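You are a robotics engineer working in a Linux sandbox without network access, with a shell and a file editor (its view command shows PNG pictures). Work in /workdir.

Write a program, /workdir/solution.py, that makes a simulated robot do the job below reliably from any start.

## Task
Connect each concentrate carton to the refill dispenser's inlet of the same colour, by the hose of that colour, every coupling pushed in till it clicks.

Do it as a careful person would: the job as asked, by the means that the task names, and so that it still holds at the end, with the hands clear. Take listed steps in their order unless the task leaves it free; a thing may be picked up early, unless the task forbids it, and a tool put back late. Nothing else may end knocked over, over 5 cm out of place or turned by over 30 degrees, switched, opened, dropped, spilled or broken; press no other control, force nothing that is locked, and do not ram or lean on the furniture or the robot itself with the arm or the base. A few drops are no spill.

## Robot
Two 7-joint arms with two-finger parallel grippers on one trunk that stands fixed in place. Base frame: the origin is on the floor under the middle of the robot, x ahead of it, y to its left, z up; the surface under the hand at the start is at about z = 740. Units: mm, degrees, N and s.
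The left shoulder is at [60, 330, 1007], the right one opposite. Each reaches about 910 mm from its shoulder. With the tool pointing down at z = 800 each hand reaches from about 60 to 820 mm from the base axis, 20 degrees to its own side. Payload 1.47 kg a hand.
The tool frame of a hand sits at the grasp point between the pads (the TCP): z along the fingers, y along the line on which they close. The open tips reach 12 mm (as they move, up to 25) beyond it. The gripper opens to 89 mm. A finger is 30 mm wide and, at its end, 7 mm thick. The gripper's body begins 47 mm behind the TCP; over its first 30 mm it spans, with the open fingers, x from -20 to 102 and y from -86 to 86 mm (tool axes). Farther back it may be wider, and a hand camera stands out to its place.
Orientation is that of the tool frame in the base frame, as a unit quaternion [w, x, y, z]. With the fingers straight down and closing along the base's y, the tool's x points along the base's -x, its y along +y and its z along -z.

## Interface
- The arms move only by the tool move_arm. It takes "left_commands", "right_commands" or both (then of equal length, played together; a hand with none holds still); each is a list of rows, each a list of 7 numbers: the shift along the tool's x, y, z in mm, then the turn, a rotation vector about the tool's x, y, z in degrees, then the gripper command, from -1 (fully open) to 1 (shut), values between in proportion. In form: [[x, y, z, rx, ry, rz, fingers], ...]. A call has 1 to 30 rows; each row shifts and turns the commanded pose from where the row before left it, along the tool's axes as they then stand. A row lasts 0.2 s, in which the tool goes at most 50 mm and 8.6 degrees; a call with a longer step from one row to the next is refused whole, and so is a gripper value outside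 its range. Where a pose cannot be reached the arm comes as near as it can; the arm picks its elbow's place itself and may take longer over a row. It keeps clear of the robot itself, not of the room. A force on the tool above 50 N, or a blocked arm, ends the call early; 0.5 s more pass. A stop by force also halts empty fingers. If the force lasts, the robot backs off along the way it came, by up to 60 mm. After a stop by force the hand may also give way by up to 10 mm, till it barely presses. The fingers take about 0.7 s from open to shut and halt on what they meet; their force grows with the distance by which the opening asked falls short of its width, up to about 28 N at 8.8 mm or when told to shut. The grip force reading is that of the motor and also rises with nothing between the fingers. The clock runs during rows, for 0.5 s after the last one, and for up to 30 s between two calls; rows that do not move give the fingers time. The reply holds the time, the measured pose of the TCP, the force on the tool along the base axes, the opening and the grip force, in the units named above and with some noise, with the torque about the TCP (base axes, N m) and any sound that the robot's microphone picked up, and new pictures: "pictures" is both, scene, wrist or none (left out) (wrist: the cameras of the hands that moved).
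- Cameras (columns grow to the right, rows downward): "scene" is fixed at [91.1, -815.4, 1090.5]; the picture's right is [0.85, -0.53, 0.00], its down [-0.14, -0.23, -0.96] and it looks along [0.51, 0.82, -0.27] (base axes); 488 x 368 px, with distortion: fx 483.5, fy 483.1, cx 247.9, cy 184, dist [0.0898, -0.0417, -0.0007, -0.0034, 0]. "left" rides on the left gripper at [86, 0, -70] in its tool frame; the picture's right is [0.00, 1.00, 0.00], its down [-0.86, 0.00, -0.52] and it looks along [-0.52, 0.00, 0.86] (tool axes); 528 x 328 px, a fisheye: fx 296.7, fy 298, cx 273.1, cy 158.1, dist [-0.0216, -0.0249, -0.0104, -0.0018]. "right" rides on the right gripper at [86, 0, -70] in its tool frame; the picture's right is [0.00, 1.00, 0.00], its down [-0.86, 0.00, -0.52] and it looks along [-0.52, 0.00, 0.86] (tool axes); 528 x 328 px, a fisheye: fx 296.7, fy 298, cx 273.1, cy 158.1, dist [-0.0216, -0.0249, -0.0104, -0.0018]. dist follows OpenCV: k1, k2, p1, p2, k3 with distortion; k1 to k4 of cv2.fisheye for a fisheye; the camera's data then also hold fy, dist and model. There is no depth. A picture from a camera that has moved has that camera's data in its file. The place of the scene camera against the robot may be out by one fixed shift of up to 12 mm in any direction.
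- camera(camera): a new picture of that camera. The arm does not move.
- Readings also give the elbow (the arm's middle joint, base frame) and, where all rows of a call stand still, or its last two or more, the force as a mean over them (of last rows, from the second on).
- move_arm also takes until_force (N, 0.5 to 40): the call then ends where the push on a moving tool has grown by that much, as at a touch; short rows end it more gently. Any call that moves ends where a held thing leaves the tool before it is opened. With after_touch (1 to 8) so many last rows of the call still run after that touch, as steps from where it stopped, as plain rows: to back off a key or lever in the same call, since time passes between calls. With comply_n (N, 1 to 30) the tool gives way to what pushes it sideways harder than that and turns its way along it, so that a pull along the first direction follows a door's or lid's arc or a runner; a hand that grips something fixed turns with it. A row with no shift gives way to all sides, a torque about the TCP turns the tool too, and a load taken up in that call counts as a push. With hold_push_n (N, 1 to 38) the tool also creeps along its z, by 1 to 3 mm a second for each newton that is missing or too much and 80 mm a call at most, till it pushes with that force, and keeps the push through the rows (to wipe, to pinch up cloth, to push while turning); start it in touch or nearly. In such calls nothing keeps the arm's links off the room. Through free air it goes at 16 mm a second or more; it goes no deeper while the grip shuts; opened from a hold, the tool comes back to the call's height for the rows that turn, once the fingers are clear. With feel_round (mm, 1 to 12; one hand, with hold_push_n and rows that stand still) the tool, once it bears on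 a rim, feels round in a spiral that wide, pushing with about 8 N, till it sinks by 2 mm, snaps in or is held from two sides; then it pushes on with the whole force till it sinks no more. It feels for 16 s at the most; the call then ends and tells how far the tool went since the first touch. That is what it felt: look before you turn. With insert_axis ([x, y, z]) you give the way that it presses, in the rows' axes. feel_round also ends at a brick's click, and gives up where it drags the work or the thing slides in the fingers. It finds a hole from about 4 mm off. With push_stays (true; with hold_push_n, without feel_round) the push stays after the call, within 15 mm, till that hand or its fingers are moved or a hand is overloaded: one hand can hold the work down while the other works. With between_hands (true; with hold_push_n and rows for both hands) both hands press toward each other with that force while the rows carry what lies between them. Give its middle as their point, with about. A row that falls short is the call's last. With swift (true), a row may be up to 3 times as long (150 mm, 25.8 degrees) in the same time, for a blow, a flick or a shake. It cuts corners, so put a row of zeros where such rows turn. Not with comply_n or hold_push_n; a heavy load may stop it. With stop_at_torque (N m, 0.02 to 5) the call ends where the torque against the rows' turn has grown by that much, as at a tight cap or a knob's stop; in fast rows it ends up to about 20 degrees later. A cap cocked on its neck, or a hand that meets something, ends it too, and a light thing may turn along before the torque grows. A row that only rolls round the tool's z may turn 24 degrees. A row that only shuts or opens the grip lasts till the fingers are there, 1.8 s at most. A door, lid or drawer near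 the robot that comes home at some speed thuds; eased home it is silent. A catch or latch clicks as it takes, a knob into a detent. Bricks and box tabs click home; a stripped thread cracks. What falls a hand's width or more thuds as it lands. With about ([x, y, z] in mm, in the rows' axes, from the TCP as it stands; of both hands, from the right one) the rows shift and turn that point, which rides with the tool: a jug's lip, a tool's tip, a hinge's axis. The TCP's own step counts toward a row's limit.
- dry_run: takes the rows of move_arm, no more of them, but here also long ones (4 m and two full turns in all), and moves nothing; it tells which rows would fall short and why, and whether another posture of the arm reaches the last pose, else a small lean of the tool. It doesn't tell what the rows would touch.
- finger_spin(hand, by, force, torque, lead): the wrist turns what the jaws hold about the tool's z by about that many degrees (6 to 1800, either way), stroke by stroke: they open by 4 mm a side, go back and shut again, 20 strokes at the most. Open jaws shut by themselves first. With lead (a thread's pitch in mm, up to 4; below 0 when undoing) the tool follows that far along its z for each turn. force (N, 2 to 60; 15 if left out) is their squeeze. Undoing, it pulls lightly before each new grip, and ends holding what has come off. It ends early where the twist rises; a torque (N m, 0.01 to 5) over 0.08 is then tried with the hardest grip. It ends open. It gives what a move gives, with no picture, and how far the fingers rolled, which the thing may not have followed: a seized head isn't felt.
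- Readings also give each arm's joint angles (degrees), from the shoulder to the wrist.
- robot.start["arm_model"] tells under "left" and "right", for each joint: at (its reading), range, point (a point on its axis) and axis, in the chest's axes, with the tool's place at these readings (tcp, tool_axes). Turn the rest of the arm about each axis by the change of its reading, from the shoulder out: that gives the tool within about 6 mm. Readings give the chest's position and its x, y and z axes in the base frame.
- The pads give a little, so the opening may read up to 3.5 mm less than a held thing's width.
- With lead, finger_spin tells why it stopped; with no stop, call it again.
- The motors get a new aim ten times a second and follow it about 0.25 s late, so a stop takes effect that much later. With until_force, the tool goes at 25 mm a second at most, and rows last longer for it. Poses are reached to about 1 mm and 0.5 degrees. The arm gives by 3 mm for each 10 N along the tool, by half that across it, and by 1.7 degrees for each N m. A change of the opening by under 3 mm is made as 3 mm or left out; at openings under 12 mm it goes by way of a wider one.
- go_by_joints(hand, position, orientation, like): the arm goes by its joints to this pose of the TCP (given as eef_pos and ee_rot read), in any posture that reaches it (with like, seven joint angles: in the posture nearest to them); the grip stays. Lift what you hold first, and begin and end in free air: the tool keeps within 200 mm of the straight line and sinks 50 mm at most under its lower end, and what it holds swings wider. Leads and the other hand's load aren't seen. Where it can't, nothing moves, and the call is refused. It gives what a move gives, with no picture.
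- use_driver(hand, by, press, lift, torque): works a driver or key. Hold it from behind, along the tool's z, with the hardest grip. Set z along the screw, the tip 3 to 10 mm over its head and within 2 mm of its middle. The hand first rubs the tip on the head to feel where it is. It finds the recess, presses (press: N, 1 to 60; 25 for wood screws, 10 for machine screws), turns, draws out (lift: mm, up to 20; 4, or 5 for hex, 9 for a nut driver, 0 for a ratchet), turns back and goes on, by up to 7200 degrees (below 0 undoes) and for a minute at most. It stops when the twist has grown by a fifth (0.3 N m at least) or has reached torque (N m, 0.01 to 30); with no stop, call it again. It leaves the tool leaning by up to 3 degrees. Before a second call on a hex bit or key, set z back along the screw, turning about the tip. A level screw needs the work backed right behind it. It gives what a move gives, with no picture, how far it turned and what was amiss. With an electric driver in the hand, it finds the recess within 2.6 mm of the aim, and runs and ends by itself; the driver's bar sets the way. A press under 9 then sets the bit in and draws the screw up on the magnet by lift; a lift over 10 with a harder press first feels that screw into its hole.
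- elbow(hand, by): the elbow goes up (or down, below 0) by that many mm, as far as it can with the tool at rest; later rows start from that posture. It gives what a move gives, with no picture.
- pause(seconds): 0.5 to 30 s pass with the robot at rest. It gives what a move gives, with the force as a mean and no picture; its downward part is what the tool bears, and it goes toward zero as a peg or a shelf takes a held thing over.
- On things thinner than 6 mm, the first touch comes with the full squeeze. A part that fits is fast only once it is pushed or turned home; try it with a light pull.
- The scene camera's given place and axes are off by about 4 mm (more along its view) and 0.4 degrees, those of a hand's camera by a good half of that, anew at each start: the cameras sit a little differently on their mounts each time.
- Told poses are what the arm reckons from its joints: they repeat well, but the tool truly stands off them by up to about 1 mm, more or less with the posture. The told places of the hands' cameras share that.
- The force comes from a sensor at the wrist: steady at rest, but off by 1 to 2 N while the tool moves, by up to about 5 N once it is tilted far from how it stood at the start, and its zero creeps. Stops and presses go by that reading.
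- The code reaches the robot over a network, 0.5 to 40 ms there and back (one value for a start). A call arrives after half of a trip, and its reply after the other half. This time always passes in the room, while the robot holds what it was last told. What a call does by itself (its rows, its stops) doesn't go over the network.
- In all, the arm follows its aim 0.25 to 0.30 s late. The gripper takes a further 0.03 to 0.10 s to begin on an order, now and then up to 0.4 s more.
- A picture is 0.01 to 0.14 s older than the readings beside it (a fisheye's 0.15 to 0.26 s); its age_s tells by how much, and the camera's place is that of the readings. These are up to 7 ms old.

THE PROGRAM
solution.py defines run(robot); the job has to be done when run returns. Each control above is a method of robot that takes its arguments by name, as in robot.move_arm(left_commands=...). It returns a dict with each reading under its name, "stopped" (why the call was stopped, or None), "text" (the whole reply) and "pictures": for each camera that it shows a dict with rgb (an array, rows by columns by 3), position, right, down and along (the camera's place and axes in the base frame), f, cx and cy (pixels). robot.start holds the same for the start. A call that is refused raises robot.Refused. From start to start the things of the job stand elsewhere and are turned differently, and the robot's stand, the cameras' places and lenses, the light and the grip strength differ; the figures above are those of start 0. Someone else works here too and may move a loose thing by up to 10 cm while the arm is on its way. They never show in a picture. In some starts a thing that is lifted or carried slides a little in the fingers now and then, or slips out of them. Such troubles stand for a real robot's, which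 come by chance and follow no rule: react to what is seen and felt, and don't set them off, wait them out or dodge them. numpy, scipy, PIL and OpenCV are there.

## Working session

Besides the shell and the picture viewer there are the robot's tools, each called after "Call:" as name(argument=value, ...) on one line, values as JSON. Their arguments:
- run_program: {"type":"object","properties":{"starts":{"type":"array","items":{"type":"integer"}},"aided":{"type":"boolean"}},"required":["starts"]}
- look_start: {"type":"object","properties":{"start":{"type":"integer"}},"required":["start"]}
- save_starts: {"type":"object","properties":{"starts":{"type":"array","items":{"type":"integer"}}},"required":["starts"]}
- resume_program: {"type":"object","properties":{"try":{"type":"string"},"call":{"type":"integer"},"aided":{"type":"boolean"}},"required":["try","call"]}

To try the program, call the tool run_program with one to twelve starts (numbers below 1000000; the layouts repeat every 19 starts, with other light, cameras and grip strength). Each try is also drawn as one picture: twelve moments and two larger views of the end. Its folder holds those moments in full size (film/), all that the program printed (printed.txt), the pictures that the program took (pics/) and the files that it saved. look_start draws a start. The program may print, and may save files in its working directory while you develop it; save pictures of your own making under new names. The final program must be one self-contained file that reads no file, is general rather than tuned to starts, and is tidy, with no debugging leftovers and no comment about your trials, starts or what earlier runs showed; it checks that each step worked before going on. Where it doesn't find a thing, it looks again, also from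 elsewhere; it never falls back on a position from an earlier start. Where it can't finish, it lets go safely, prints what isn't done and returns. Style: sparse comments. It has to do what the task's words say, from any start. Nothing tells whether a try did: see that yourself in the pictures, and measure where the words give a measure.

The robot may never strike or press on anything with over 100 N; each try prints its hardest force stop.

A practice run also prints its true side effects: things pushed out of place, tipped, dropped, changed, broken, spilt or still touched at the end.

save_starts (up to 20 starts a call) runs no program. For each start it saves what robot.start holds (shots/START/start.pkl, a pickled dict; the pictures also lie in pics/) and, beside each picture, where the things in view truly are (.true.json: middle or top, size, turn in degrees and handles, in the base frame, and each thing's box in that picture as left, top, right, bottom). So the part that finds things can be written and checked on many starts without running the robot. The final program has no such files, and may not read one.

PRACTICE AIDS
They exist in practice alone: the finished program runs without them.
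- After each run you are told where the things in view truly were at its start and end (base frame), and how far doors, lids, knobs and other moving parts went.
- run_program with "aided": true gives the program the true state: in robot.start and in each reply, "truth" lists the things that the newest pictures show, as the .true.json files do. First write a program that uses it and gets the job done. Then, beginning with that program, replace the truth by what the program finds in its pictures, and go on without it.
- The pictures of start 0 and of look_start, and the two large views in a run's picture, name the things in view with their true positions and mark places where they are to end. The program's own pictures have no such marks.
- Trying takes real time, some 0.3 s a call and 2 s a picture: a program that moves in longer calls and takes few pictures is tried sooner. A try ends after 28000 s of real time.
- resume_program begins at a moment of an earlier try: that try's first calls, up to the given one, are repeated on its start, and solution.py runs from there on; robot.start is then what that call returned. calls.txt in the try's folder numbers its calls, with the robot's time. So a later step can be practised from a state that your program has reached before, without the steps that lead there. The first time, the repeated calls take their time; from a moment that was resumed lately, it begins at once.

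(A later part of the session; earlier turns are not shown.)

View /workdir/v/s.png

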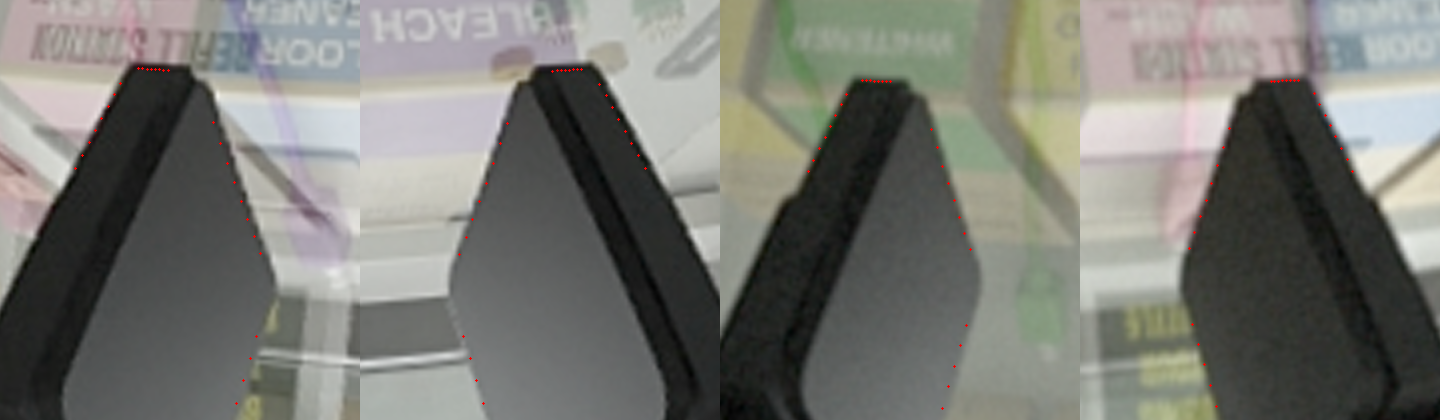

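```bash
cd /workdir; ls; wc -l src/*.py; cat src/f_job.py
```

```text
br.py
build.sh
cache
cam.py
dev.py
e2.py
e3.py
e4.py
ed.py
ex
k2.py
kin.py
lg.py
m1.py
m2.py
m3.py
m4.py
m5.py
mont.py
pics
runs
shots
show.py
solution.py
src
start0
sv.py
t1.py
t10.py
t11.py
t12.py
t13.py
t14.py
t15.py
t16.py
t17.py
t18.py
t19.py
t2.py
t20.py
t21.py
t22.py
t23.py
t24.py
t25.py
t26.py
t27.py
t28.py
t29.py
t3.py
t30.py
t31.py
t32.py
t33.py
t34.py
t4.py
t5.py
t6.py
t7.py
t8.py
t9.py
top.py
tr.py
v
  215 src/a_core.py
  359 src/b_vision.py
  156 src/c_plan.py
  221 src/d_motion.py
  154 src/e_scene.py
  472 src/f_job.py
 1577 total


TABLE_HEIGHT, CARRY_HEIGHT, MOST_SKEW, MOST_PUSH, MOST_ROUNDS = 740.0, 68.0, 5.5, 42.0, 60


@dataclass
class Hold:
    """A coupling's middle and axes in the frame of the tool that holds it."""
    centre: np.ndarray
    frame: np.ndarray

    def pose(self, centre, yaw):
        """The tool's pose that sets the coupling level at this place."""
        tool = axes(yaw) @ self.frame.T
        return centre - tool @ self.centre, tool

    def before(self, socket, gap=0.0, aside=0.0):
        """The tool's pose that sets the coupling's nose a gap before this socket."""
        return self.pose(socket.centre + axes(socket.yaw) @ [-NOSE_TIP - gap, aside, 0.0], socket.yaw)

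    @property
    def nose(self):
        return self.centre + NOSE_TIP * self.frame[:, 0]


USUAL_HOLD = Hold(-GRIP_OFFSET @ tool_axes(0, GRIP_TILT), tool_axes(0, GRIP_TILT).T)


@dataclass
class Record:
    """What has happened to one end of a hose."""
    place: np.ndarray = None
    parkings: int = 0
    misses: int = 0
    snags: tuple = ()
    pinches: tuple = ()
    grip: tuple = None

    def note_place(self, place):
        if self.place is not None and np.linalg.norm(place - self.place) > 25:
            self.misses, self.pinches = 0, ()
        self.place = place


class Job:
    def __init__(self, robot):
        self.rig = Rig(robot)
        self.scene = Scene(TABLE_HEIGHT)
        self.grips = [(arm, posture) for posture in (ELBOW_OUT, ELBOW_IN) for arm in self.rig.arms]
        self.records = [Record() for _ in range(2 * len(COLOURS))]
        self.plan = None

    def find_row(self):
        """Calibrates the hand cameras and finds the sockets."""
        views, table = [], self.scene.table
        for arm in self.rig.arms:
            arm.withdraw()
        for stands in (((410, 270, 215, 26), (410, 90, 215, 26), (350, 170, 250, -8)),
                       ((430, 380, 170, 30), (430, 170, 170, 30), (420, 20, 190, 30))):
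            for arm in self.rig.arms:
                own = [arm.look_from(np.array([x, y * arm.side, table + z]), tool_axes(0, tilt)) for x, y, z, tilt in stands]
                if len(views) < 2 * len(stands):
                    arm.mount, arm.richness = calibrate_mount(own), measure_richness(own)
                    for view in own:
                        view.set_mount(arm.mount)
                        view.set_richness(arm.richness)
                views += own
                arm.withdraw()
            self.scene.sockets = find_sockets(views, table, (440, -560), (840, 560))
            note("sockets", [(s.colour[:2], s.centre[:2].round().tolist(), round(float(s.score), 2)) for s in self.scene.sockets])  # dev
            if len(self.scene.sockets) == len(self.records):
                break
        return bool(self.scene.sockets)

    def survey(self, aside=0.0):
        scene, views = self.scene, []
        for back, shift, tilt in ((210, -100, -14), (100, -85, -8), (100, 85, -8), (210, 100, -14)):
            middle = np.array([scene.face - back, np.mean(scene.row_span) + shift, scene.table + 250])
            views += self.rig.look_from({arm: (middle + [0, (170 + aside) * arm.side, 0], tool_axes(0, tilt))
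                                         for arm in self.rig.arms})
        self.rig.withdraw()
        scene.update(views)
        note("survey", len(LOG), " ".join("%s(%d,%d,%d)%d/%.1f/%d" % (e.colour[:2], scene.face - e.centre[0], e.centre[1], e.centre[2] - 749, e.yaw, e.score, len(e.leg)) for e in scene.ends if not e.socket))  # dev
        keep(scene)  # dev

    def number_ends(self):
        """Ends and sockets by the planner's numbers, None where not seen; an end keeps its number between rounds."""
        ends, sockets = [], []
        for number, colour in enumerate(COLOURS):
            pair = sorted((end for end in self.scene.ends if end.colour == colour), key=lambda end: -end.centre[1])
            pair, seats = (pair + [None] * 2)[:2], (self.scene.sockets_of(colour) + [None] * 2)[:2]
            records = self.records[2 * number:2 * number + 2]
            pair = min(pair, pair[::-1], key=lambda order: sum(
                np.linalg.norm(end.centre - record.place) for end, record in zip(order, records)
                if end and record.place is not None))
            if any(end and end.socket and end.socket is not seat for end, seat in zip(pair, seats)):
                seats.reverse()
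            for end, record in zip(pair, records):
                if end:
                    record.note_place(end.centre)
            ends, sockets = ends + pair, sockets + seats
        return ends, sockets

    def grip_set(self, pose):
        return sum(1 << k for k, (arm, posture) in enumerate(self.grips) if arm.strain(posture, pose) < 1)

    def lay_out(self, ends, sockets, spots):
        scene, count = self.scene, len(ends)

        def flat(points):
            return scene.face - points[..., 0] + 1j * points[..., 1]

        legs = np.array([flat(resample(end.leg, LEG_POINTS)) if end else np.full(LEG_POINTS, 900.0 + 0j) for end in ends])
        places = np.array([flat((ends[k] or ends[k ^ 1]).centre) if ends[k] or ends[k ^ 1] else 900.0 for k in range(count)])
        over = np.zeros((count, count), bool)
        for a, b in zip(*np.triu_indices(count, 1)):
            if ends[a] and ends[b] and a // 2 != b // 2:
                over[a, b], over[b, a] = lies_over(scene.views, ends[a], ends[b])
        plugged = np.array([bool(end and end.socket) for end in ends])
        movable = np.array([bool(ends[k] and sockets[k] and sockets[k ^ 1]) for k in range(count)]) & ~plugged
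        socket_ys = np.array([socket.centre[1] if socket else 0.0 for socket in sockets])
        goals, tolls = np.r_[socket_ys, spots[:, 1]], np.zeros((count, count + len(spots)))
        for toll, record in zip(tolls, self.records):
            toll[count:] = 0.8 * record.parkings ** 2
            for y in record.snags:
                toll += 2.0 * (np.abs(goals - y) < 30)
        return Layout(
            places, legs, over, plugged, movable, socket_ys, spots[:, 1],
            grips=np.array([self.grip_set(grip_pose(end, scene.table)) if end else 0 for end in ends]),
            socket_grips=np.array([self.grip_set(grip_pose(seated(s), scene.table)) if s else 0 for s in sockets]),
            park_grips=np.array([self.grip_set(USUAL_HOLD.pose(spot, 0.0)) for spot in spots]), tolls=tolls,
            hindrances=np.array([min(scene.entry(end).cost, 6.0) * 0.6 + 1.5 * max(record.misses - 1, 0) if free else 0.0
                                 for end, record, free in zip(ends, self.records, movable)]))

    def ready_arm(self, way, record):
        """An arm, in a posture in which it can go this way, and after a miss rather another; or None."""
        strains = [max(arm.strain(posture, pose) for pose in way) + 0.03 * (posture is ELBOW_IN) for arm, posture in self.grips]
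        for k in np.argsort(np.add(strains, [0.2 * (record.misses > 0 and grip is record.grip) for grip in self.grips])):
            arm, posture = self.grips[k]
            if strains[k] < 1.12:
                arm.withdraw(posture)
                if arm.reaches(way):
                    record.grip = self.grips[k]
                    return arm
                note("   cannot reach", arm.name, posture[0], "%.2f" % strains[k])  # dev
                arm.withdraw()
        return None

    def take_step(self):
        """Plans the remaining moves and makes the first; false if there is none."""
        scene = self.scene
        if self.straighten_row():
            return True
        ends, sockets = self.number_ends()
        low, high = scene.row_span
        spots = np.array([[scene.face - PARK_DEPTH, y, scene.table + BODY_SIDE / 2]
                          for y in np.linspace(low - 60, high + 90, 50)])
        layout = self.lay_out(ends, sockets, spots)
        for end, record, movable in zip(ends, self.records, layout.movable):
            if movable and len(record.pinches) < 2 and np.isinf(scene.entry(end).cost) and self.tug(end, record):
                return True
        for _ in range(6 if layout.movable.any() else 0):
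            self.plan = best_plan(layout, self.plan)
            number, spot, seat = (part[0, 0] for part in schedule(layout, self.plan[None])[:3])
            note("plan", describe(layout, self.plan))  # dev
            end, record, socket = ends[number], self.records[number], sockets[seat] if spot < 0 else None
            if scene.entry(end).cost > 7.0 + 3.5 * (len(record.pinches) - record.misses) and self.tug(end, record):
                return True
            goal = seated(socket).centre if socket else spots[spot]
            grip, final = grip_pose(end, scene.table), USUAL_HOLD.pose(goal, 0.0)
            arm = self.ready_arm([(final[0] + [-50, 0, 100], final[1]), (grip[0] + UP * 90, grip[1]), grip,
                                  (final[0] + [-35, 0, 40], final[1]), final], record)
            if arm:
                note("--", len(LOG), arm.name, end.colour, end.centre, round(end.yaw), "plug" if socket else "park", goal)  # dev
                self.move_end(arm, end, record, socket, goal)
                self.plan[number, 0] = 2.0
                arm.withdraw()
                return True
            layout.tolls[number] += 20.0 * (np.abs(np.r_[layout.sockets, layout.park_ys] - goal[1]) < (35 if spot >= 0 else 1))
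            layout.hindrances[number] += 1.0
        return False

    def move_end(self, arm, end, record, socket, goal):
        hold = self.pick_up(arm, end) if socket is None or self.ready_socket(arm, socket) else None
        if hold is None:
            note("FAILED pick")  # dev
            record.misses += 1
        else:
            record.misses, record.pinches = 0, ()
            start = arm.position + arm.tool @ hold.centre
            if socket:
                goal = socket.centre - (NOSE_TIP + 25.0) * socket.inward
            if not self.carry(arm, hold, start, goal, socket.yaw if socket else 0.0, min(3.0 + 1.0 * len(record.snags), 7.0)):
                note("FAILED carry")  # dev
                record.snags += (goal[1],)
                if arm.width > 15:
                    here = arm.position + arm.tool @ hold.centre
                    self.set_down(arm, hold, here + (start - here) * min(1.0, 60.0 / (np.linalg.norm(start - here) + 1)))
            elif socket is None:
                record.parkings += 1
                self.set_down(arm, hold, goal)
            elif not self.plug_in(arm, hold, socket) and arm.width > 15:
                note("FAILED plug")  # dev
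                record.snags += (socket.centre[1],)
                self.set_down(arm, hold, socket.centre - PARK_DEPTH * socket.inward)
            record.place = arm.position + arm.tool @ hold.centre
        arm.let_go()

    def measure_socket(self, arm, socket):
        position, tool = USUAL_HOLD.before(socket)
        frame = axes(socket.yaw)
        arm.move((position + frame @ [-50, 0, 130], tool))
        views = [arm.look_from(position + frame @ offset, tool) for offset in ([-12, 45, 85], [-60, 0, 56], [-12, -45, 85])]
        seen = fit_socket(views, socket, self.scene.table)
        note("   socket", socket.colour, socket.centre, seen and (seen.centre, round(seen.yaw, 1), round(float(seen.score), 2)))  # dev
        if seen:
            socket.centre, socket.yaw = seen.centre, seen.yaw if abs(seen.yaw) > 2.5 else 0.0
        return seen is not None

    def seek_socket(self, arm, socket):
        """Looks from farther back for a socket that is not where it was."""
        scene = self.scene
        stand = np.array([scene.face - 230, socket.centre[1], scene.table + 190])
        views = [arm.look_from(stand + offset, tool_axes(0, 15)) for offset in ([0, 90, 0], [-20, 0, -30], [0, -90, 0])]
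        corners = socket.centre[:2] - 130, socket.centre[:2] + [40, 130]
        found = [seen for yaw in range(-45, 46, 15) for seen in find_sockets(views, scene.table, *corners, yaw)
                 if seen.colour == socket.colour and all(np.linalg.norm(seen.centre - other.centre) > 25
                                                         for other in scene.sockets if other is not socket)]
        if found:
            best = max(found, key=lambda seen: seen.score)
            socket.centre, socket.yaw = best.centre, best.yaw
        return bool(found)

    def back_up_carton(self, arm, socket):
        """Slides a carton back to its rail, and there swings it square about its rear, so that it can take the push."""
        at_rail = socket.centre[0] > self.scene.face - 16
        position, tool = USUAL_HOLD.pose(socket.centre - 28.0 * socket.inward + UP * 19, socket.yaw)
        arm.opening = 0.0
        arm.hover((np.r_[position[:2], max(arm.position[2], position[2] + 75)], tool), (position + UP * 75, tool))
        if arm.feel_to((position, tool)):
            goal = np.r_[self.scene.face - 14.0, position[1:]]
            socket.backed = not arm.move((goal, tool_axes(socket.yaw / 2, GRIP_TILT)), step=2.5, until_force=14)
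            socket.centre[0] = min(max(arm.position[0] + 19.0, socket.centre[0]), self.scene.face)
            if at_rail and socket.backed and abs(socket.yaw) > MOST_SKEW:
                swing = np.array([0.0, 1.2 * CARTON_DEPTH * socket.inward[1], 0.0])
                arm.move((arm.position + swing, tool_axes(0, GRIP_TILT)), step=2.5, hold_push_n=6, insert_axis=arm.tool[0].tolist())
                note("   swung", swing, arm.position, arm.load)  # dev
                socket.centre, socket.yaw = socket.centre + 0.75 * swing, 0.0
            arm.shift([-12.0, 0, 0])
        arm.let_go()

    def straighten_row(self):
        """Slides back a carton that stands in the hand's way to its neighbours; false if there is none."""
        for socket in self.scene.sockets:
            if socket.centre[0] < self.scene.face - 20 and socket.shoves < 3:
                socket.shoves += 1
                pose = USUAL_HOLD.pose(socket.centre, socket.yaw)
                arm = self.ready_arm([(pose[0] + [-50, 0, 130], pose[1]), pose], Record())
                if arm:
                    note("-- shove", len(LOG), socket.colour, socket.centre)  # dev
                    if socket.filled:
                        self.back_up_carton(arm, socket)
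                    else:
                        self.ready_socket(arm, socket)
                    arm.withdraw()
                    return True
        return False

    def ready_socket(self, arm, socket):
        for attempt in range(4):
            if not (self.measure_socket(arm, socket) or self.seek_socket(arm, socket) and self.measure_socket(arm, socket)):
                return False
            at_rail = socket.centre[0] > self.scene.face - (14.0 if socket.backed else 5.0)
            if attempt == 3 or at_rail and abs(socket.yaw) <= MOST_SKEW:
                return True
            self.back_up_carton(arm, socket)

    def measure_coupling(self, arm, end):
        table = self.scene.table
        position, tool = grip_pose(end, table)
        arm.move((np.r_[arm.position[:2], max(arm.position[2], table + 160)], None), (position + UP * 135, tool))
        if np.linalg.norm(arm.position - position - UP * 135) > 15:
            return None
        height = 70 if position[0] < self.scene.row_front(position[1]) - 110 else 100
        views = [arm.look_from(position + axes(end.yaw) @ offset, tool)
                 for offset in ([15, 0, 135], [-5, 45, height + 10], [-5, -45, height + 10], [-20, 0, height])]
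        seen = match_coupling(views, end.colour, end.centre, table, end.yaw + np.arange(-20, 21, 10))
        note("   coupling", seen.centre, "ypr", np.array([seen.yaw, seen.pitch, seen.roll]), "%.2f" % seen.score)  # dev
        lay_on_table(seen, views, table)
        return seen if seen.score > 0.33 else None

    def pick_up(self, arm, end):
        """Grips a coupling by its body; returns the hold, or None."""
        seen = self.measure_coupling(arm, end)
        entry = self.scene.entry(end, seen) if seen else Entry(np.inf)
        note("   entry", "%.1f" % entry.cost, entry.landing, entry.seat, entry.lift)  # dev
        if not np.isfinite(entry.cost):
            return None
        position, tool = grip_pose(seen, self.scene.table, entry.seat, entry.lift)
        landing = position + (entry.landing - entry.seat) * heading(seen.yaw)
        above = landing - 75.0 * tool_axes(seen.yaw, GRIP_TILT)[:, 2]
        arm.opening = APPROACH_OPENING + 7.0 * abs(np.sin(np.radians(2 * seen.roll)))
        arm.hover((np.r_[above[:2], arm.position[2]], tool))
        if not arm.land((landing, tool), (position, tool)):
            rise = arm.position[2] - position[2] + 1.5
            if rise > 9 or not arm.land((arm.position + UP * 1.5, tool), (position + UP * rise, tool)):
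                return None
        else:
            arm.settle(position, tool, 0.8)
        arm.grip(0.0)
        if arm.width > 20.5 and arm.position[2] < position[2] + 3:
            arm.grip(APPROACH_OPENING + 2)
            arm.shift(UP * 6.0, still=1)
            arm.grip(0.0)
        if not 16.0 < arm.width < 20.5:
            note("   width", arm.width)  # dev
            return None
        return Hold((seen.centre - arm.position) @ arm.tool * [1, 0, 1], tool.T @ axes(seen.yaw, seen.pitch))

    def carry(self, arm, hold, start, goal, yaw, most_pull):
        """Lifts the coupling over the other hoses to above a place; false if it snags or is lost."""
        scene = self.scene
        height, front = scene.table + CARRY_HEIGHT, scene.row_front(start[1], goal[1]) - 52.0
        back = [min(front - start[0], 0.0), 0.0, 0.0]
        way = [(arm.position + UP * 8 + back, arm.tool), (arm.position + back + UP * (height - start[2]), arm.tool),
               hold.pose(np.array([min(goal[0], front), goal[1], height]), yaw), hold.pose(np.r_[goal[:2], height], yaw)]
        carried = arm.draw(way, most_pull)
        note("   carried", arm.load)  # dev
        return carried and arm.width > 15

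    def set_down(self, arm, hold, place):
        """Lays the held coupling on the table, turned as it is."""
        scene = self.scene
        ahead = arm.tool @ hold.frame[:, 0]
        place = np.array([min(place[0], scene.row_front(place[1]) - 75.0), place[1], scene.table + BODY_SIDE / 2 + 0.5])
        position, tool = hold.pose(place, np.degrees(np.arctan2(ahead[1], ahead[0])))
        arm.feel_to((np.r_[position[:2], arm.position[2]], tool), limit=10.0)
        arm.land((position, tool), limit=4.0)

    def press_home(self, arm, hold, socket, inside=False):
        """Pushes the held coupling on till it clicks or goes no farther; returns how deep its nose is."""
        at_face, tool = hold.before(socket)
        inward, rest, touch = socket.inward, arm.force, None
        most = 0  # dev
        for _ in range(36):
            force = arm.force - rest
            push, depth = -force @ inward, (arm.position - at_face) @ inward
            if touch is None and push > 3:
                touch = depth
            inside = inside or touch is not None and (depth > 4.0 or depth - touch > 2.5)
            if self.rig.clicked or push > MOST_PUSH or depth > 19 or (push > 13 and not inside):
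                note("   heard snap" if self.rig.clicked else "   no click:", "push %.0f touch %.1f depth %.1f" % (most, touch or 0, depth), force)  # dev
                break
            most = push  # dev
            give = 0.1 * (force + push * inward) * inside
            arm.steer((2.5 if touch is None else 1.8 if push < 25 else 1.1) * inward + give, tool, hold.nose)
        for _ in range(6):
            force = arm.force - rest
            if np.linalg.norm(force) > 3:
                arm.steer(0.2 * force, tool, hold.nose)
        return (arm.position - at_face) @ inward

    def line_up(self, arm, hold, socket, gap, aside=0.0):
        """Brings the held nose to a gap before the socket; false if something is in the way or it is lost."""
        before, tool = hold.before(socket, gap, aside)
        if np.linalg.norm(arm.position - before) > 1.0:
            if not arm.feel_to((np.r_[before[:2] - 3.0 * socket.inward[:2], arm.position[2]], tool), (before, tool), limit=8.0):
                arm.shift(-6.0 * socket.inward)
                return False
            arm.play([], still=2)
            arm.settle(before, tool)
        return arm.width > 15

    def check_hold(self, arm, hold, socket):
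        """The hold as the camera sees it; as that can't tell back from down, a slipped nose is also touched on the disc."""
        held = Coupling(socket.colour, arm.position + arm.tool @ hold.centre, socket.yaw)
        rise, pitch = slip_in_hand(arm.look(), held)
        note("   in hand", hold.centre - USUAL_HOLD.centre, rise, pitch)  # dev
        slipped = Hold(hold.centre + rise * hold.frame[:, 2], hold.frame @ axes(0, pitch))
        if abs(rise) < 2.0 and abs(pitch) < 8:
            return slipped if np.linalg.norm(slipped.nose - hold.nose) > 2.0 else hold
        if arm.width > 15 and self.line_up(arm, slipped, socket, 8.0, aside=9.5):
            at_disc = slipped.before(socket, aside=9.5)[0]
            if not arm.move((at_disc + 16.0 * socket.inward, None), step=1.2, until_force=3.0):
                back = (arm.position - at_disc) @ socket.inward - 1.0
                note("   probe back %.1f" % back, arm.load)  # dev
                slipped.centre += hold.frame @ [-back, 0.0, 0.55 * back] * (abs(back) > 1.5)
            arm.shift(-8.0 * socket.inward, step=10.0)
        return slipped

    def plug_in(self, arm, hold, socket):
        """Brings the held coupling into its socket; true if it is left there."""
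        inward, self.rig.clicked = socket.inward, False
        self.line_up(arm, hold, socket, 7.0)
        checked = self.check_hold(arm, hold, socket)
        for hold, search in ((checked, 0), (checked, 4), (hold, 7)):
            if not self.line_up(arm, hold, socket, 7.0):
                continue
            if search:
                arm.shift(5.0 * inward)
                arm.play([], still=5, hold_push_n=8, feel_round=search, insert_axis=(arm.tool.T @ inward).tolist())
                note("   felt", arm.position - hold.before(socket)[0], self.rig.state.get("heard"))  # dev
                arm.shift(-1.0 * inward, still=3)
            depth = self.press_home(arm, hold, socket)
            if self.rig.clicked or depth > 7:
                socket.filled = self.finish_seating(arm, socket)
                socket.clicked = self.rig.clicked
                return socket.filled
            arm.feel_to((arm.position - (depth + 7.0) * inward, None), limit=20.0)
        return False

    def finish_seating(self, arm, socket):
        """Grips a half-seated coupling anew, in line with the hole, and pushes again; false if it has fallen out."""
        for depth in (5.0, 3.0, 4.0):
            if not self.rig.clicked:
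                arm.grip(APPROACH_OPENING)
                arm.settle(*USUAL_HOLD.before(socket, -depth), 0.8)
                arm.grip(0.0)
                note("   regrip", arm.width)  # dev
                if arm.width < 15:
                    return False
                self.press_home(arm, USUAL_HOLD, socket, inside=True)
        return True

    def tug(self, end, record):
        """Pinches the hose behind a coupling that can't be gripped, and draws it out into the open."""
        pinch = self.scene.pinch(end, record.pinches)
        if pinch is None:
            return False
        position, tool, pull = pinch
        arm = self.ready_arm([(position + UP * 130, tool), (position, tool), (position + pull, tool)], record)
        record.pinches += (position,)
        if arm is None:
            return False
        note("-- tug", len(LOG), arm.name, end.colour, end.centre, position, pull)  # dev
        arm.opening = PINCH_OPENING
        arm.hover((position + UP * 130, tool), (position + UP * 70, tool))
        arm.land((position, tool))
        arm.grip(0.0)
        note("   pinch", arm.width)  # dev
        if 2.5 < arm.width < 8.5:
            start = arm.position + UP * 2.0
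            if arm.draw([(start + 0.25 * pull + UP * 12, tool), (start + pull + UP * 12, tool)], min(1.6 + 0.4 * len(record.pinches), 4.0)):
                arm.land((start + pull + UP * 4, tool), limit=3.0)
            else:
                note("   tug held", arm.load)  # dev
                arm.feel_to((arm.position + 0.4 * (start - arm.position), tool))
        arm.let_go()
        arm.withdraw()
        return True

    def work(self):
        if not self.find_row():
            return
        idle = 0
        for _ in range(MOST_ROUNDS):
            self.survey(60.0 * idle)
            if all(socket.filled for socket in self.scene.sockets) or idle > 2:
                break
            idle = 0 if self.take_step() else idle + 1

    def report(self):
        for colour in COLOURS:
            missing = 2 - sum(socket.clicked for socket in self.scene.sockets_of(colour))
            if missing:
                print(f"Not done: {missing} of the {colour} hose's two couplings not clicked in.")


def run(robot):
    job = Job(robot)
    job.work()
    job.report()
```

```bash
cd /workdir; cat src/d_motion.py; cat t32.py; cat ex/harness.py; cat ed.py
```

```text
GRIP_TILT, APPROACH_OPENING, PINCH_OPENING, ROW_HEIGHT = 12.0, 26.0, 18.0, 100.0
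GRIP_OFFSET = np.array([-12.0, 0.0, 20.6])  # the TCP in the frame of the coupling it holds
# Outermost points of a nearly shut hand in the tool frame: fingertips, knuckles, palm, camera, front box.
HAND_POINTS = np.array([[x, y * side, z] for side in (-1, 1) for x, y, z in (
    (-15, 20, 25.5), (15, 20, 25.5), (-15, 27, 16), (-8, 66, -40), (8, 66, -40), (-25, 52, -45), (25, 52, -45),
    (105, 18, -60), (-57, 20, -77))])
# The last joint's dead zone lies about straight ahead, so each posture serves one side of it.
ELBOW_OUT, ELBOW_IN = (50, -48, -46, 131, -33, 87, -163), (-59, -36, 34, 133, 19, 79, 145)


def grip_pose(coupling, table, along=0.0, lift=0.0):
    frame = axes(coupling.yaw, coupling.pitch if abs(coupling.pitch) > 9 else 0.0)
    tool = frame @ tool_axes(0, GRIP_TILT)
    position = coupling.centre + frame @ GRIP_OFFSET + along * heading(coupling.yaw)
    lowest = (position + HAND_POINTS @ tool.T)[:, 2].min()
    return position + UP * max(0.0, table + 1.0 + lift - lowest), tool


def seated(socket):
    """A coupling that is home in this socket."""
    return Coupling(socket.colour, socket.centre - (BODY_HALF - 1) * socket.inward, socket.yaw, score=1.0, socket=socket)


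class Rig:
    """The robot, its newest readings and its two arms."""

    def __init__(self, robot):
        self.robot = robot
        self.state, self.clicked = robot.start, False
        self.arms = [Arm(self, "right", -1.0), Arm(self, "left", 1.0)]

    def call(self, control, **arguments):
        self.state = getattr(self.robot, control)(**arguments)
        self.clicked |= any(sound in str(self.state.get("heard")) for sound in ("snap", "click"))
        return self.state

    def play(self, rows_by_arm, still=0, **options):
        """Runs rows of one or both arms together; false if they were stopped or fell short."""
        count = max(map(len, rows_by_arm.values())) + still
        for first in range(0, count, 30):
            commands = {}
            for arm, rows in rows_by_arm.items():
                commands.update(arm.commands((list(rows) + [np.zeros(6)] * count)[first:min(first + 30, count)]))
            reply = self.call("move_arm", **commands, **options)
            if reply["stopped"] or any("out of reach" in key for key in reply):
                note("   stop", len(LOG), *[(a.name, a.position, a.force) for a in rows_by_arm], (reply["stopped"] or "out of reach")[:70])  # dev
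                return False
        return True

    def look_from(self, poses):
        """A view from the camera of each of these arms, at its pose."""
        if self.play({arm: arm.rows([pose]) for arm, pose in poses.items()}, still=5, pictures="wrist"):
            if all(arm.name in self.state["pictures"] for arm in poses):
                return [arm.view() for arm in poses]
        self.play({arm: [] for arm in poses}, still=4)
        return [arm.look() for arm in poses]

    def withdraw(self):
        self.play({arm: arm.rows([(arm.rest, tool_axes())]) for arm in self.arms})


class Arm:
    def __init__(self, rig, name, side):
        self.rig, self.name, self.side = rig, name, side
        self.shoulder = np.array([60.0, 330.0 * side, 1007.0])
        self.rest = np.array([380.0, 420.0 * side, 1030.0])
        self.opening, self.bare_force = FULL_OPENING, np.zeros(3)
        self.mount, self.richness = np.zeros(6), np.ones(len(COLOURS))

    def reading(self, key):
        return np.array(self.rig.state[f"{self.name}_{key}"], float)

    @property
    def position(self):
        return self.reading("eef_pos")

    @property
    def tool(self):
        return Rotation.from_quat(np.roll(self.reading("ee_rot"), -1)).as_matrix()

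    @property
    def width(self):
        return float(self.reading("width"))

    @property
    def force(self):
        return self.reading("mean force" if f"{self.name}_mean force" in self.rig.state else "ft_force")

    @property
    def load(self):
        return self.force - self.bare_force

    def strain(self, posture, pose):
        """Below 1 where this posture suits a pose, by the arm's stretch and the last joint's range."""
        position, tool = pose
        run = position - 250.0 * tool[:, 2] - self.shoulder
        turn = wrap(np.degrees(np.arctan2(-tool[0, 1], tool[1, 1]) - np.arctan2(run[1], run[0]))) * self.side
        turn = turn if posture is ELBOW_IN else -turn
        return max(np.linalg.norm(run) / 712.0, 0.0 if turn > 150 else 0.8 + turn / 190.0)

    def rows(self, way, step=45.0, turn=8.0):
        """Rows that lead from the present pose through poses of (position, tool axes or None)."""
        position, tool, rows = self.position, self.tool, []
        for goal, goal_tool in way:
            twist = np.zeros(3) if goal_tool is None else Rotation.from_matrix(tool.T @ goal_tool).as_rotvec(True)
            count = max(1, int(np.ceil(max(np.linalg.norm(goal - position) / step, np.linalg.norm(twist) / turn))))
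            for _ in range(count):
                rows.append([*(tool.T @ (goal - position) / count), *(twist / count)])
                tool = tool @ Rotation.from_rotvec(twist / count, degrees=True).as_matrix()
            position = goal
        return rows

    def commands(self, rows):
        fingers = 1.0 - 2.0 * self.opening / FULL_OPENING
        return {f"{self.name}_commands": [[*map(float, row), fingers] for row in rows]}

    def play(self, rows, still=0, **options):
        return self.rig.play({self: rows}, still, **options)

    def move(self, *way, step=45.0, still=0, **options):
        return self.play(self.rows(way, step), still, **options)

    def shift(self, by, step=45.0, still=0, **options):
        return self.move((self.position + by, None), step=step, still=still, **options)

    def steer(self, by, tool, pivot):
        """Shifts, and tilts back about a point of the tool by what the wrist has given under load."""
        sag = Rotation.from_matrix(self.tool.T @ tool).as_rotvec() * [0, 1, 0]
        level = self.tool @ Rotation.from_rotvec(sag).as_matrix()
        self.move((self.position + by + (self.tool - level) @ pivot, level), still=2)

    def feel_to(self, *way, limit=6.0):
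        """Goes slowly and stops at a touch."""
        return self.move(*way, step=5.0, until_force=limit)

    def hover(self, *way):
        """Goes through free air, and takes the force at the end as that of the bare hand."""
        self.move(*way, still=3)
        self.bare_force = self.force

    def land(self, *way, limit=5.0):
        """Comes down along the tool to the first pose and goes on through the others, very slowly at the last."""
        position, tool = way[0]
        if (position - self.position) @ tool[:, 2] > 30 and not self.feel_to((position - 26.0 * tool[:, 2], tool), limit=limit):
            return False
        return self.move(*way, step=2.5, until_force=limit)

    def draw(self, way, most_pull):
        """Goes slowly with something in tow; false once that pulls back."""
        width = self.width
        for pose in way:
            for _ in range(4):
                if np.linalg.norm(self.position - pose[0]) < 2 or self.feel_to(pose, limit=most_pull + 0.5):
                    break
                self.play([], still=3)
                if np.linalg.norm(self.load) > most_pull or self.width < width - 3:
                    return False
            else:
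                return False
        return True

    def let_go(self):
        """Opens and rises clear, giving way to any hose that hangs on a finger."""
        if self.opening < APPROACH_OPENING:
            self.grip(APPROACH_OPENING)
        clear = self.position - np.clip(self.rest[2] - 150.0 - self.position[2], 30.0, 110.0) * self.tool[:, 2]
        for attempt in range(7):
            if self.feel_to((clear, None), limit=2.5 + 0.3 * attempt) or not self.rig.state["stopped"]:
                break
            self.play([], still=3)
            give = unit(self.load * [1, 1, 0]) * min(6.0 * np.linalg.norm(self.load), 20.0)
            note("   hooked", self.load)  # dev
            self.opening = min(self.opening + 4.0 * attempt, FULL_OPENING)
            self.feel_to((self.position + give, None))
            clear = clear + give
        self.grip(FULL_OPENING)

    def settle(self, position, tool, tolerance=0.5):
        for _ in range(3):
            if np.linalg.norm(self.position - position) > tolerance:
                self.move((position, tool), step=10.0, still=2)

    def grip(self, opening):
        self.opening = opening
        self.play([], still=3)

    def reaches(self, way):
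        rows = self.rows(way, 200.0, 40.0)[:30]
        try:
            return not any("fall short" in key for key in self.rig.robot.dry_run(**self.commands(rows)))
        except self.rig.robot.Refused:
            return False

    def withdraw(self, posture=ELBOW_OUT):
        """Goes up to the resting place and takes a posture there."""
        position = self.position
        if position[2] < self.rest[2] - 100:
            self.move((np.array([position[0] - 20, position[1], self.rest[2] - 80]), None))
        self.opening = FULL_OPENING
        if np.linalg.norm(self.position - self.rest) > 5:
            self.move((self.rest, None))
        if np.abs(self.reading("joint angles") - posture).max() > 25:
            upright = np.roll(Rotation.from_matrix(tool_axes()).as_quat(), 1)
            try:
                self.rig.call("go_by_joints", hand=self.name, position=self.rest.tolist(), orientation=upright.tolist(),
                              like=list(posture))
            except self.rig.robot.Refused:
                note("   posture refused", self.name, self.reading("joint angles").round())  # dev
                self.move((self.rest, tool_axes()))

    def look_from(self, position, tool):
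        return self.rig.look_from({self: (position, tool)})[0]

    def look(self):
        return self.view(self.rig.robot.camera(camera=self.name))

    def view(self, reply=None):
        picture = (reply or self.rig.state)["pictures"][self.name]
        return View(picture, self.position, self.tool, self.width, self.mount, self.richness)
import re,glob,pickle,numpy as np,sys
np.set_printoptions(precision=1,suppress=True,linewidth=200)
for d in sorted(sum((glob.glob(f'runs/{p}*') for p in sys.argv[1:]),[])):
    try: T=open(d+'/notes.txt').read()
    except Exception: continue
    LOG=None
    for blk in T.split('\n-- ')[1:]:
        m=re.search(r'in hand (.*)\n(?:.*stop.*\n)?(?:.*probe.*\n)?\s*no click: push (\d+) touch (\S+) depth (\S+).*\n(?:.*stop.*\n)?\s*felt (\[.*\])(.*\n.*)',blk)
        if not m: continue
        LOG=LOG or pickle.load(open(d+'/log.pkl','rb'))
        k,h=blk.split()[:2];k=int(k)
        sock=[float(x) for x in re.findall(r'-?\d+\.\d*',re.findall(r'socket .*',blk.split('coupling')[0])[-1])][3:7]
        f=next(i for i in range(k,len(LOG)) if 'feel_round' in LOG[i][1])
        idx=[i for i in range(k,f) if h+'_ft_force' in LOG[i][2]]
        cam=max(i for i in range(k,f) if LOG[i][0]=='camera')
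        top=min((i for i in idx if i>cam),key=lambda i:LOG[i][2][h+'_ft_force'][0])
        g=lambda i,key:np.array(LOG[i][2][h+key])
        out=[]
        for i in (top-1,top):
            F=g(i,'_ft_force')-g(cam-1,'_ft_force');Q=1000*(g(i,'_wrist_torque')-g(cam-1,'_wrist_torque'));p=g(i,'_eef_pos')
            rx=sock[0]-p[0]
            out.append(np.array([(rx*F[1]-Q[2])/F[0]+p[1]-sock[1],(Q[1]+rx*F[2])/F[0]+p[2]-sock[2]]))
        print(d[5:],k,h[0],'hand',re.sub(r'\[.*\]','',m[1]),'depth',m[4],'yaw',sock[3],'contact',*out,'felt',re.sub(r'\s+',' ',m[5]),'OK' if 'snap' in m[6] else 'no')


# ---- development harness ----
import pickle, time, traceback
LOG, NOTES, SCENES = [], [], []
class Spy:
    def __init__(s, robot):
        s._r = robot; s.start = robot.start; s.Refused = robot.Refused; LOG.append(('start', {}, robot.start))
    def __getattr__(s, name):
        f = getattr(s._r, name)
        def g(**kw):
            r = f(**kw); q = dict(r)
            if q.get('pictures'):
                q['pictures'] = {h: dict(p, rgb=cv2.imencode('.jpg', np.asarray(p['rgb']), [1, 97, cv2.IMWRITE_JPEG_SAMPLING_FACTOR, cv2.IMWRITE_JPEG_SAMPLING_FACTOR_444])[1]) for h, p in q['pictures'].items()}
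            LOG.append((name, kw, q)); return r
        return g
_run = run
def run(robot):
    t = time.process_time()
    try:
        _run(Spy(robot))
    except Exception:
        print(traceback.format_exc()[-900:])
    finally:
        pickle.dump(LOG, open('log.pkl', 'wb')); pickle.dump(SCENES, open('scenes.pkl', 'wb'))
        open('notes.txt', 'w').write('\n'.join(NOTES) + '\ncpu %.0f calls %d\n' % (time.process_time() - t, len(LOG)))
def note(*a):
    with np.printoptions(precision=1, suppress=True, linewidth=300):
        NOTES.append(' '.join(str(x) for x in a).replace('np.float64', '').replace('array', ''))
def keep(scene):
    X, Y = np.meshgrid(np.arange(scene.face + 15, scene.face - 330, -1.6), np.mean(scene.row_span) + np.arange(430, -390, -1.6), indexing='ij')
    P = np.stack([X, Y, X * 0 + 748], -1); best = np.full(X.shape, 1e9); im = np.zeros(X.shape + (3,))
    for v in scene.views:
        uv = v.project(P); d = np.linalg.norm(P - v.origin - [90, 0, 0], axis=-1) + 1e6 * (sample(v.clear, uv) < .99)
        m = d < best; im[m] = sample(v.rgb, uv)[m]; best = np.minimum(best, d)
    SCENES.append(dict(call=len(LOG), im=(255 * (im / 255) ** .75).astype(np.uint8), corner=(X[0, 0], Y[0, 0]), sockets=[dict(vars(s), centre=s.centre.copy()) for s in scene.sockets],
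                       ends=[dict(vars(e), socket=scene.sockets.index(e.socket) if e.socket else None) for e in scene.ends]))
def describe(layout, plan):
    N = [c[:2] + str(k) for c in COLOURS for k in (1, 2)]
    ends, spots, seats, counts = (p[0] for p in schedule(layout, plan[None]))
    return '%.1f ' % plan_costs(layout, plan[None])[0] + ' '.join('%s%s%d' % (N[e], '~' if p >= 0 else '>', layout.park_ys[p] if p >= 0 else layout.sockets[s]) for e, p, s, c in zip(ends, spots, seats, counts) if c) \
        + ' | ' + ' '.join(N[a] + '/' + N[b] for a, b in np.argwhere(layout.over) if layout.movable[b] or layout.movable[b ^ 1]) + ' | ' + ' '.join('%s:%.1f' % (n, h) for n, h in zip(N, layout.hindrances) if h > .3)
A, B, C, D, E, F = ('/workdir/src/%s.py' % n for n in ('a_core', 'b_vision', 'c_plan', 'd_motion', 'e_scene', 'f_job'))
def sub(path, old, new):
    s = open(path).read(); assert s.count(old) == 1, (path, s.count(old), old); open(path, 'w').write(s.replace(old, new))
```

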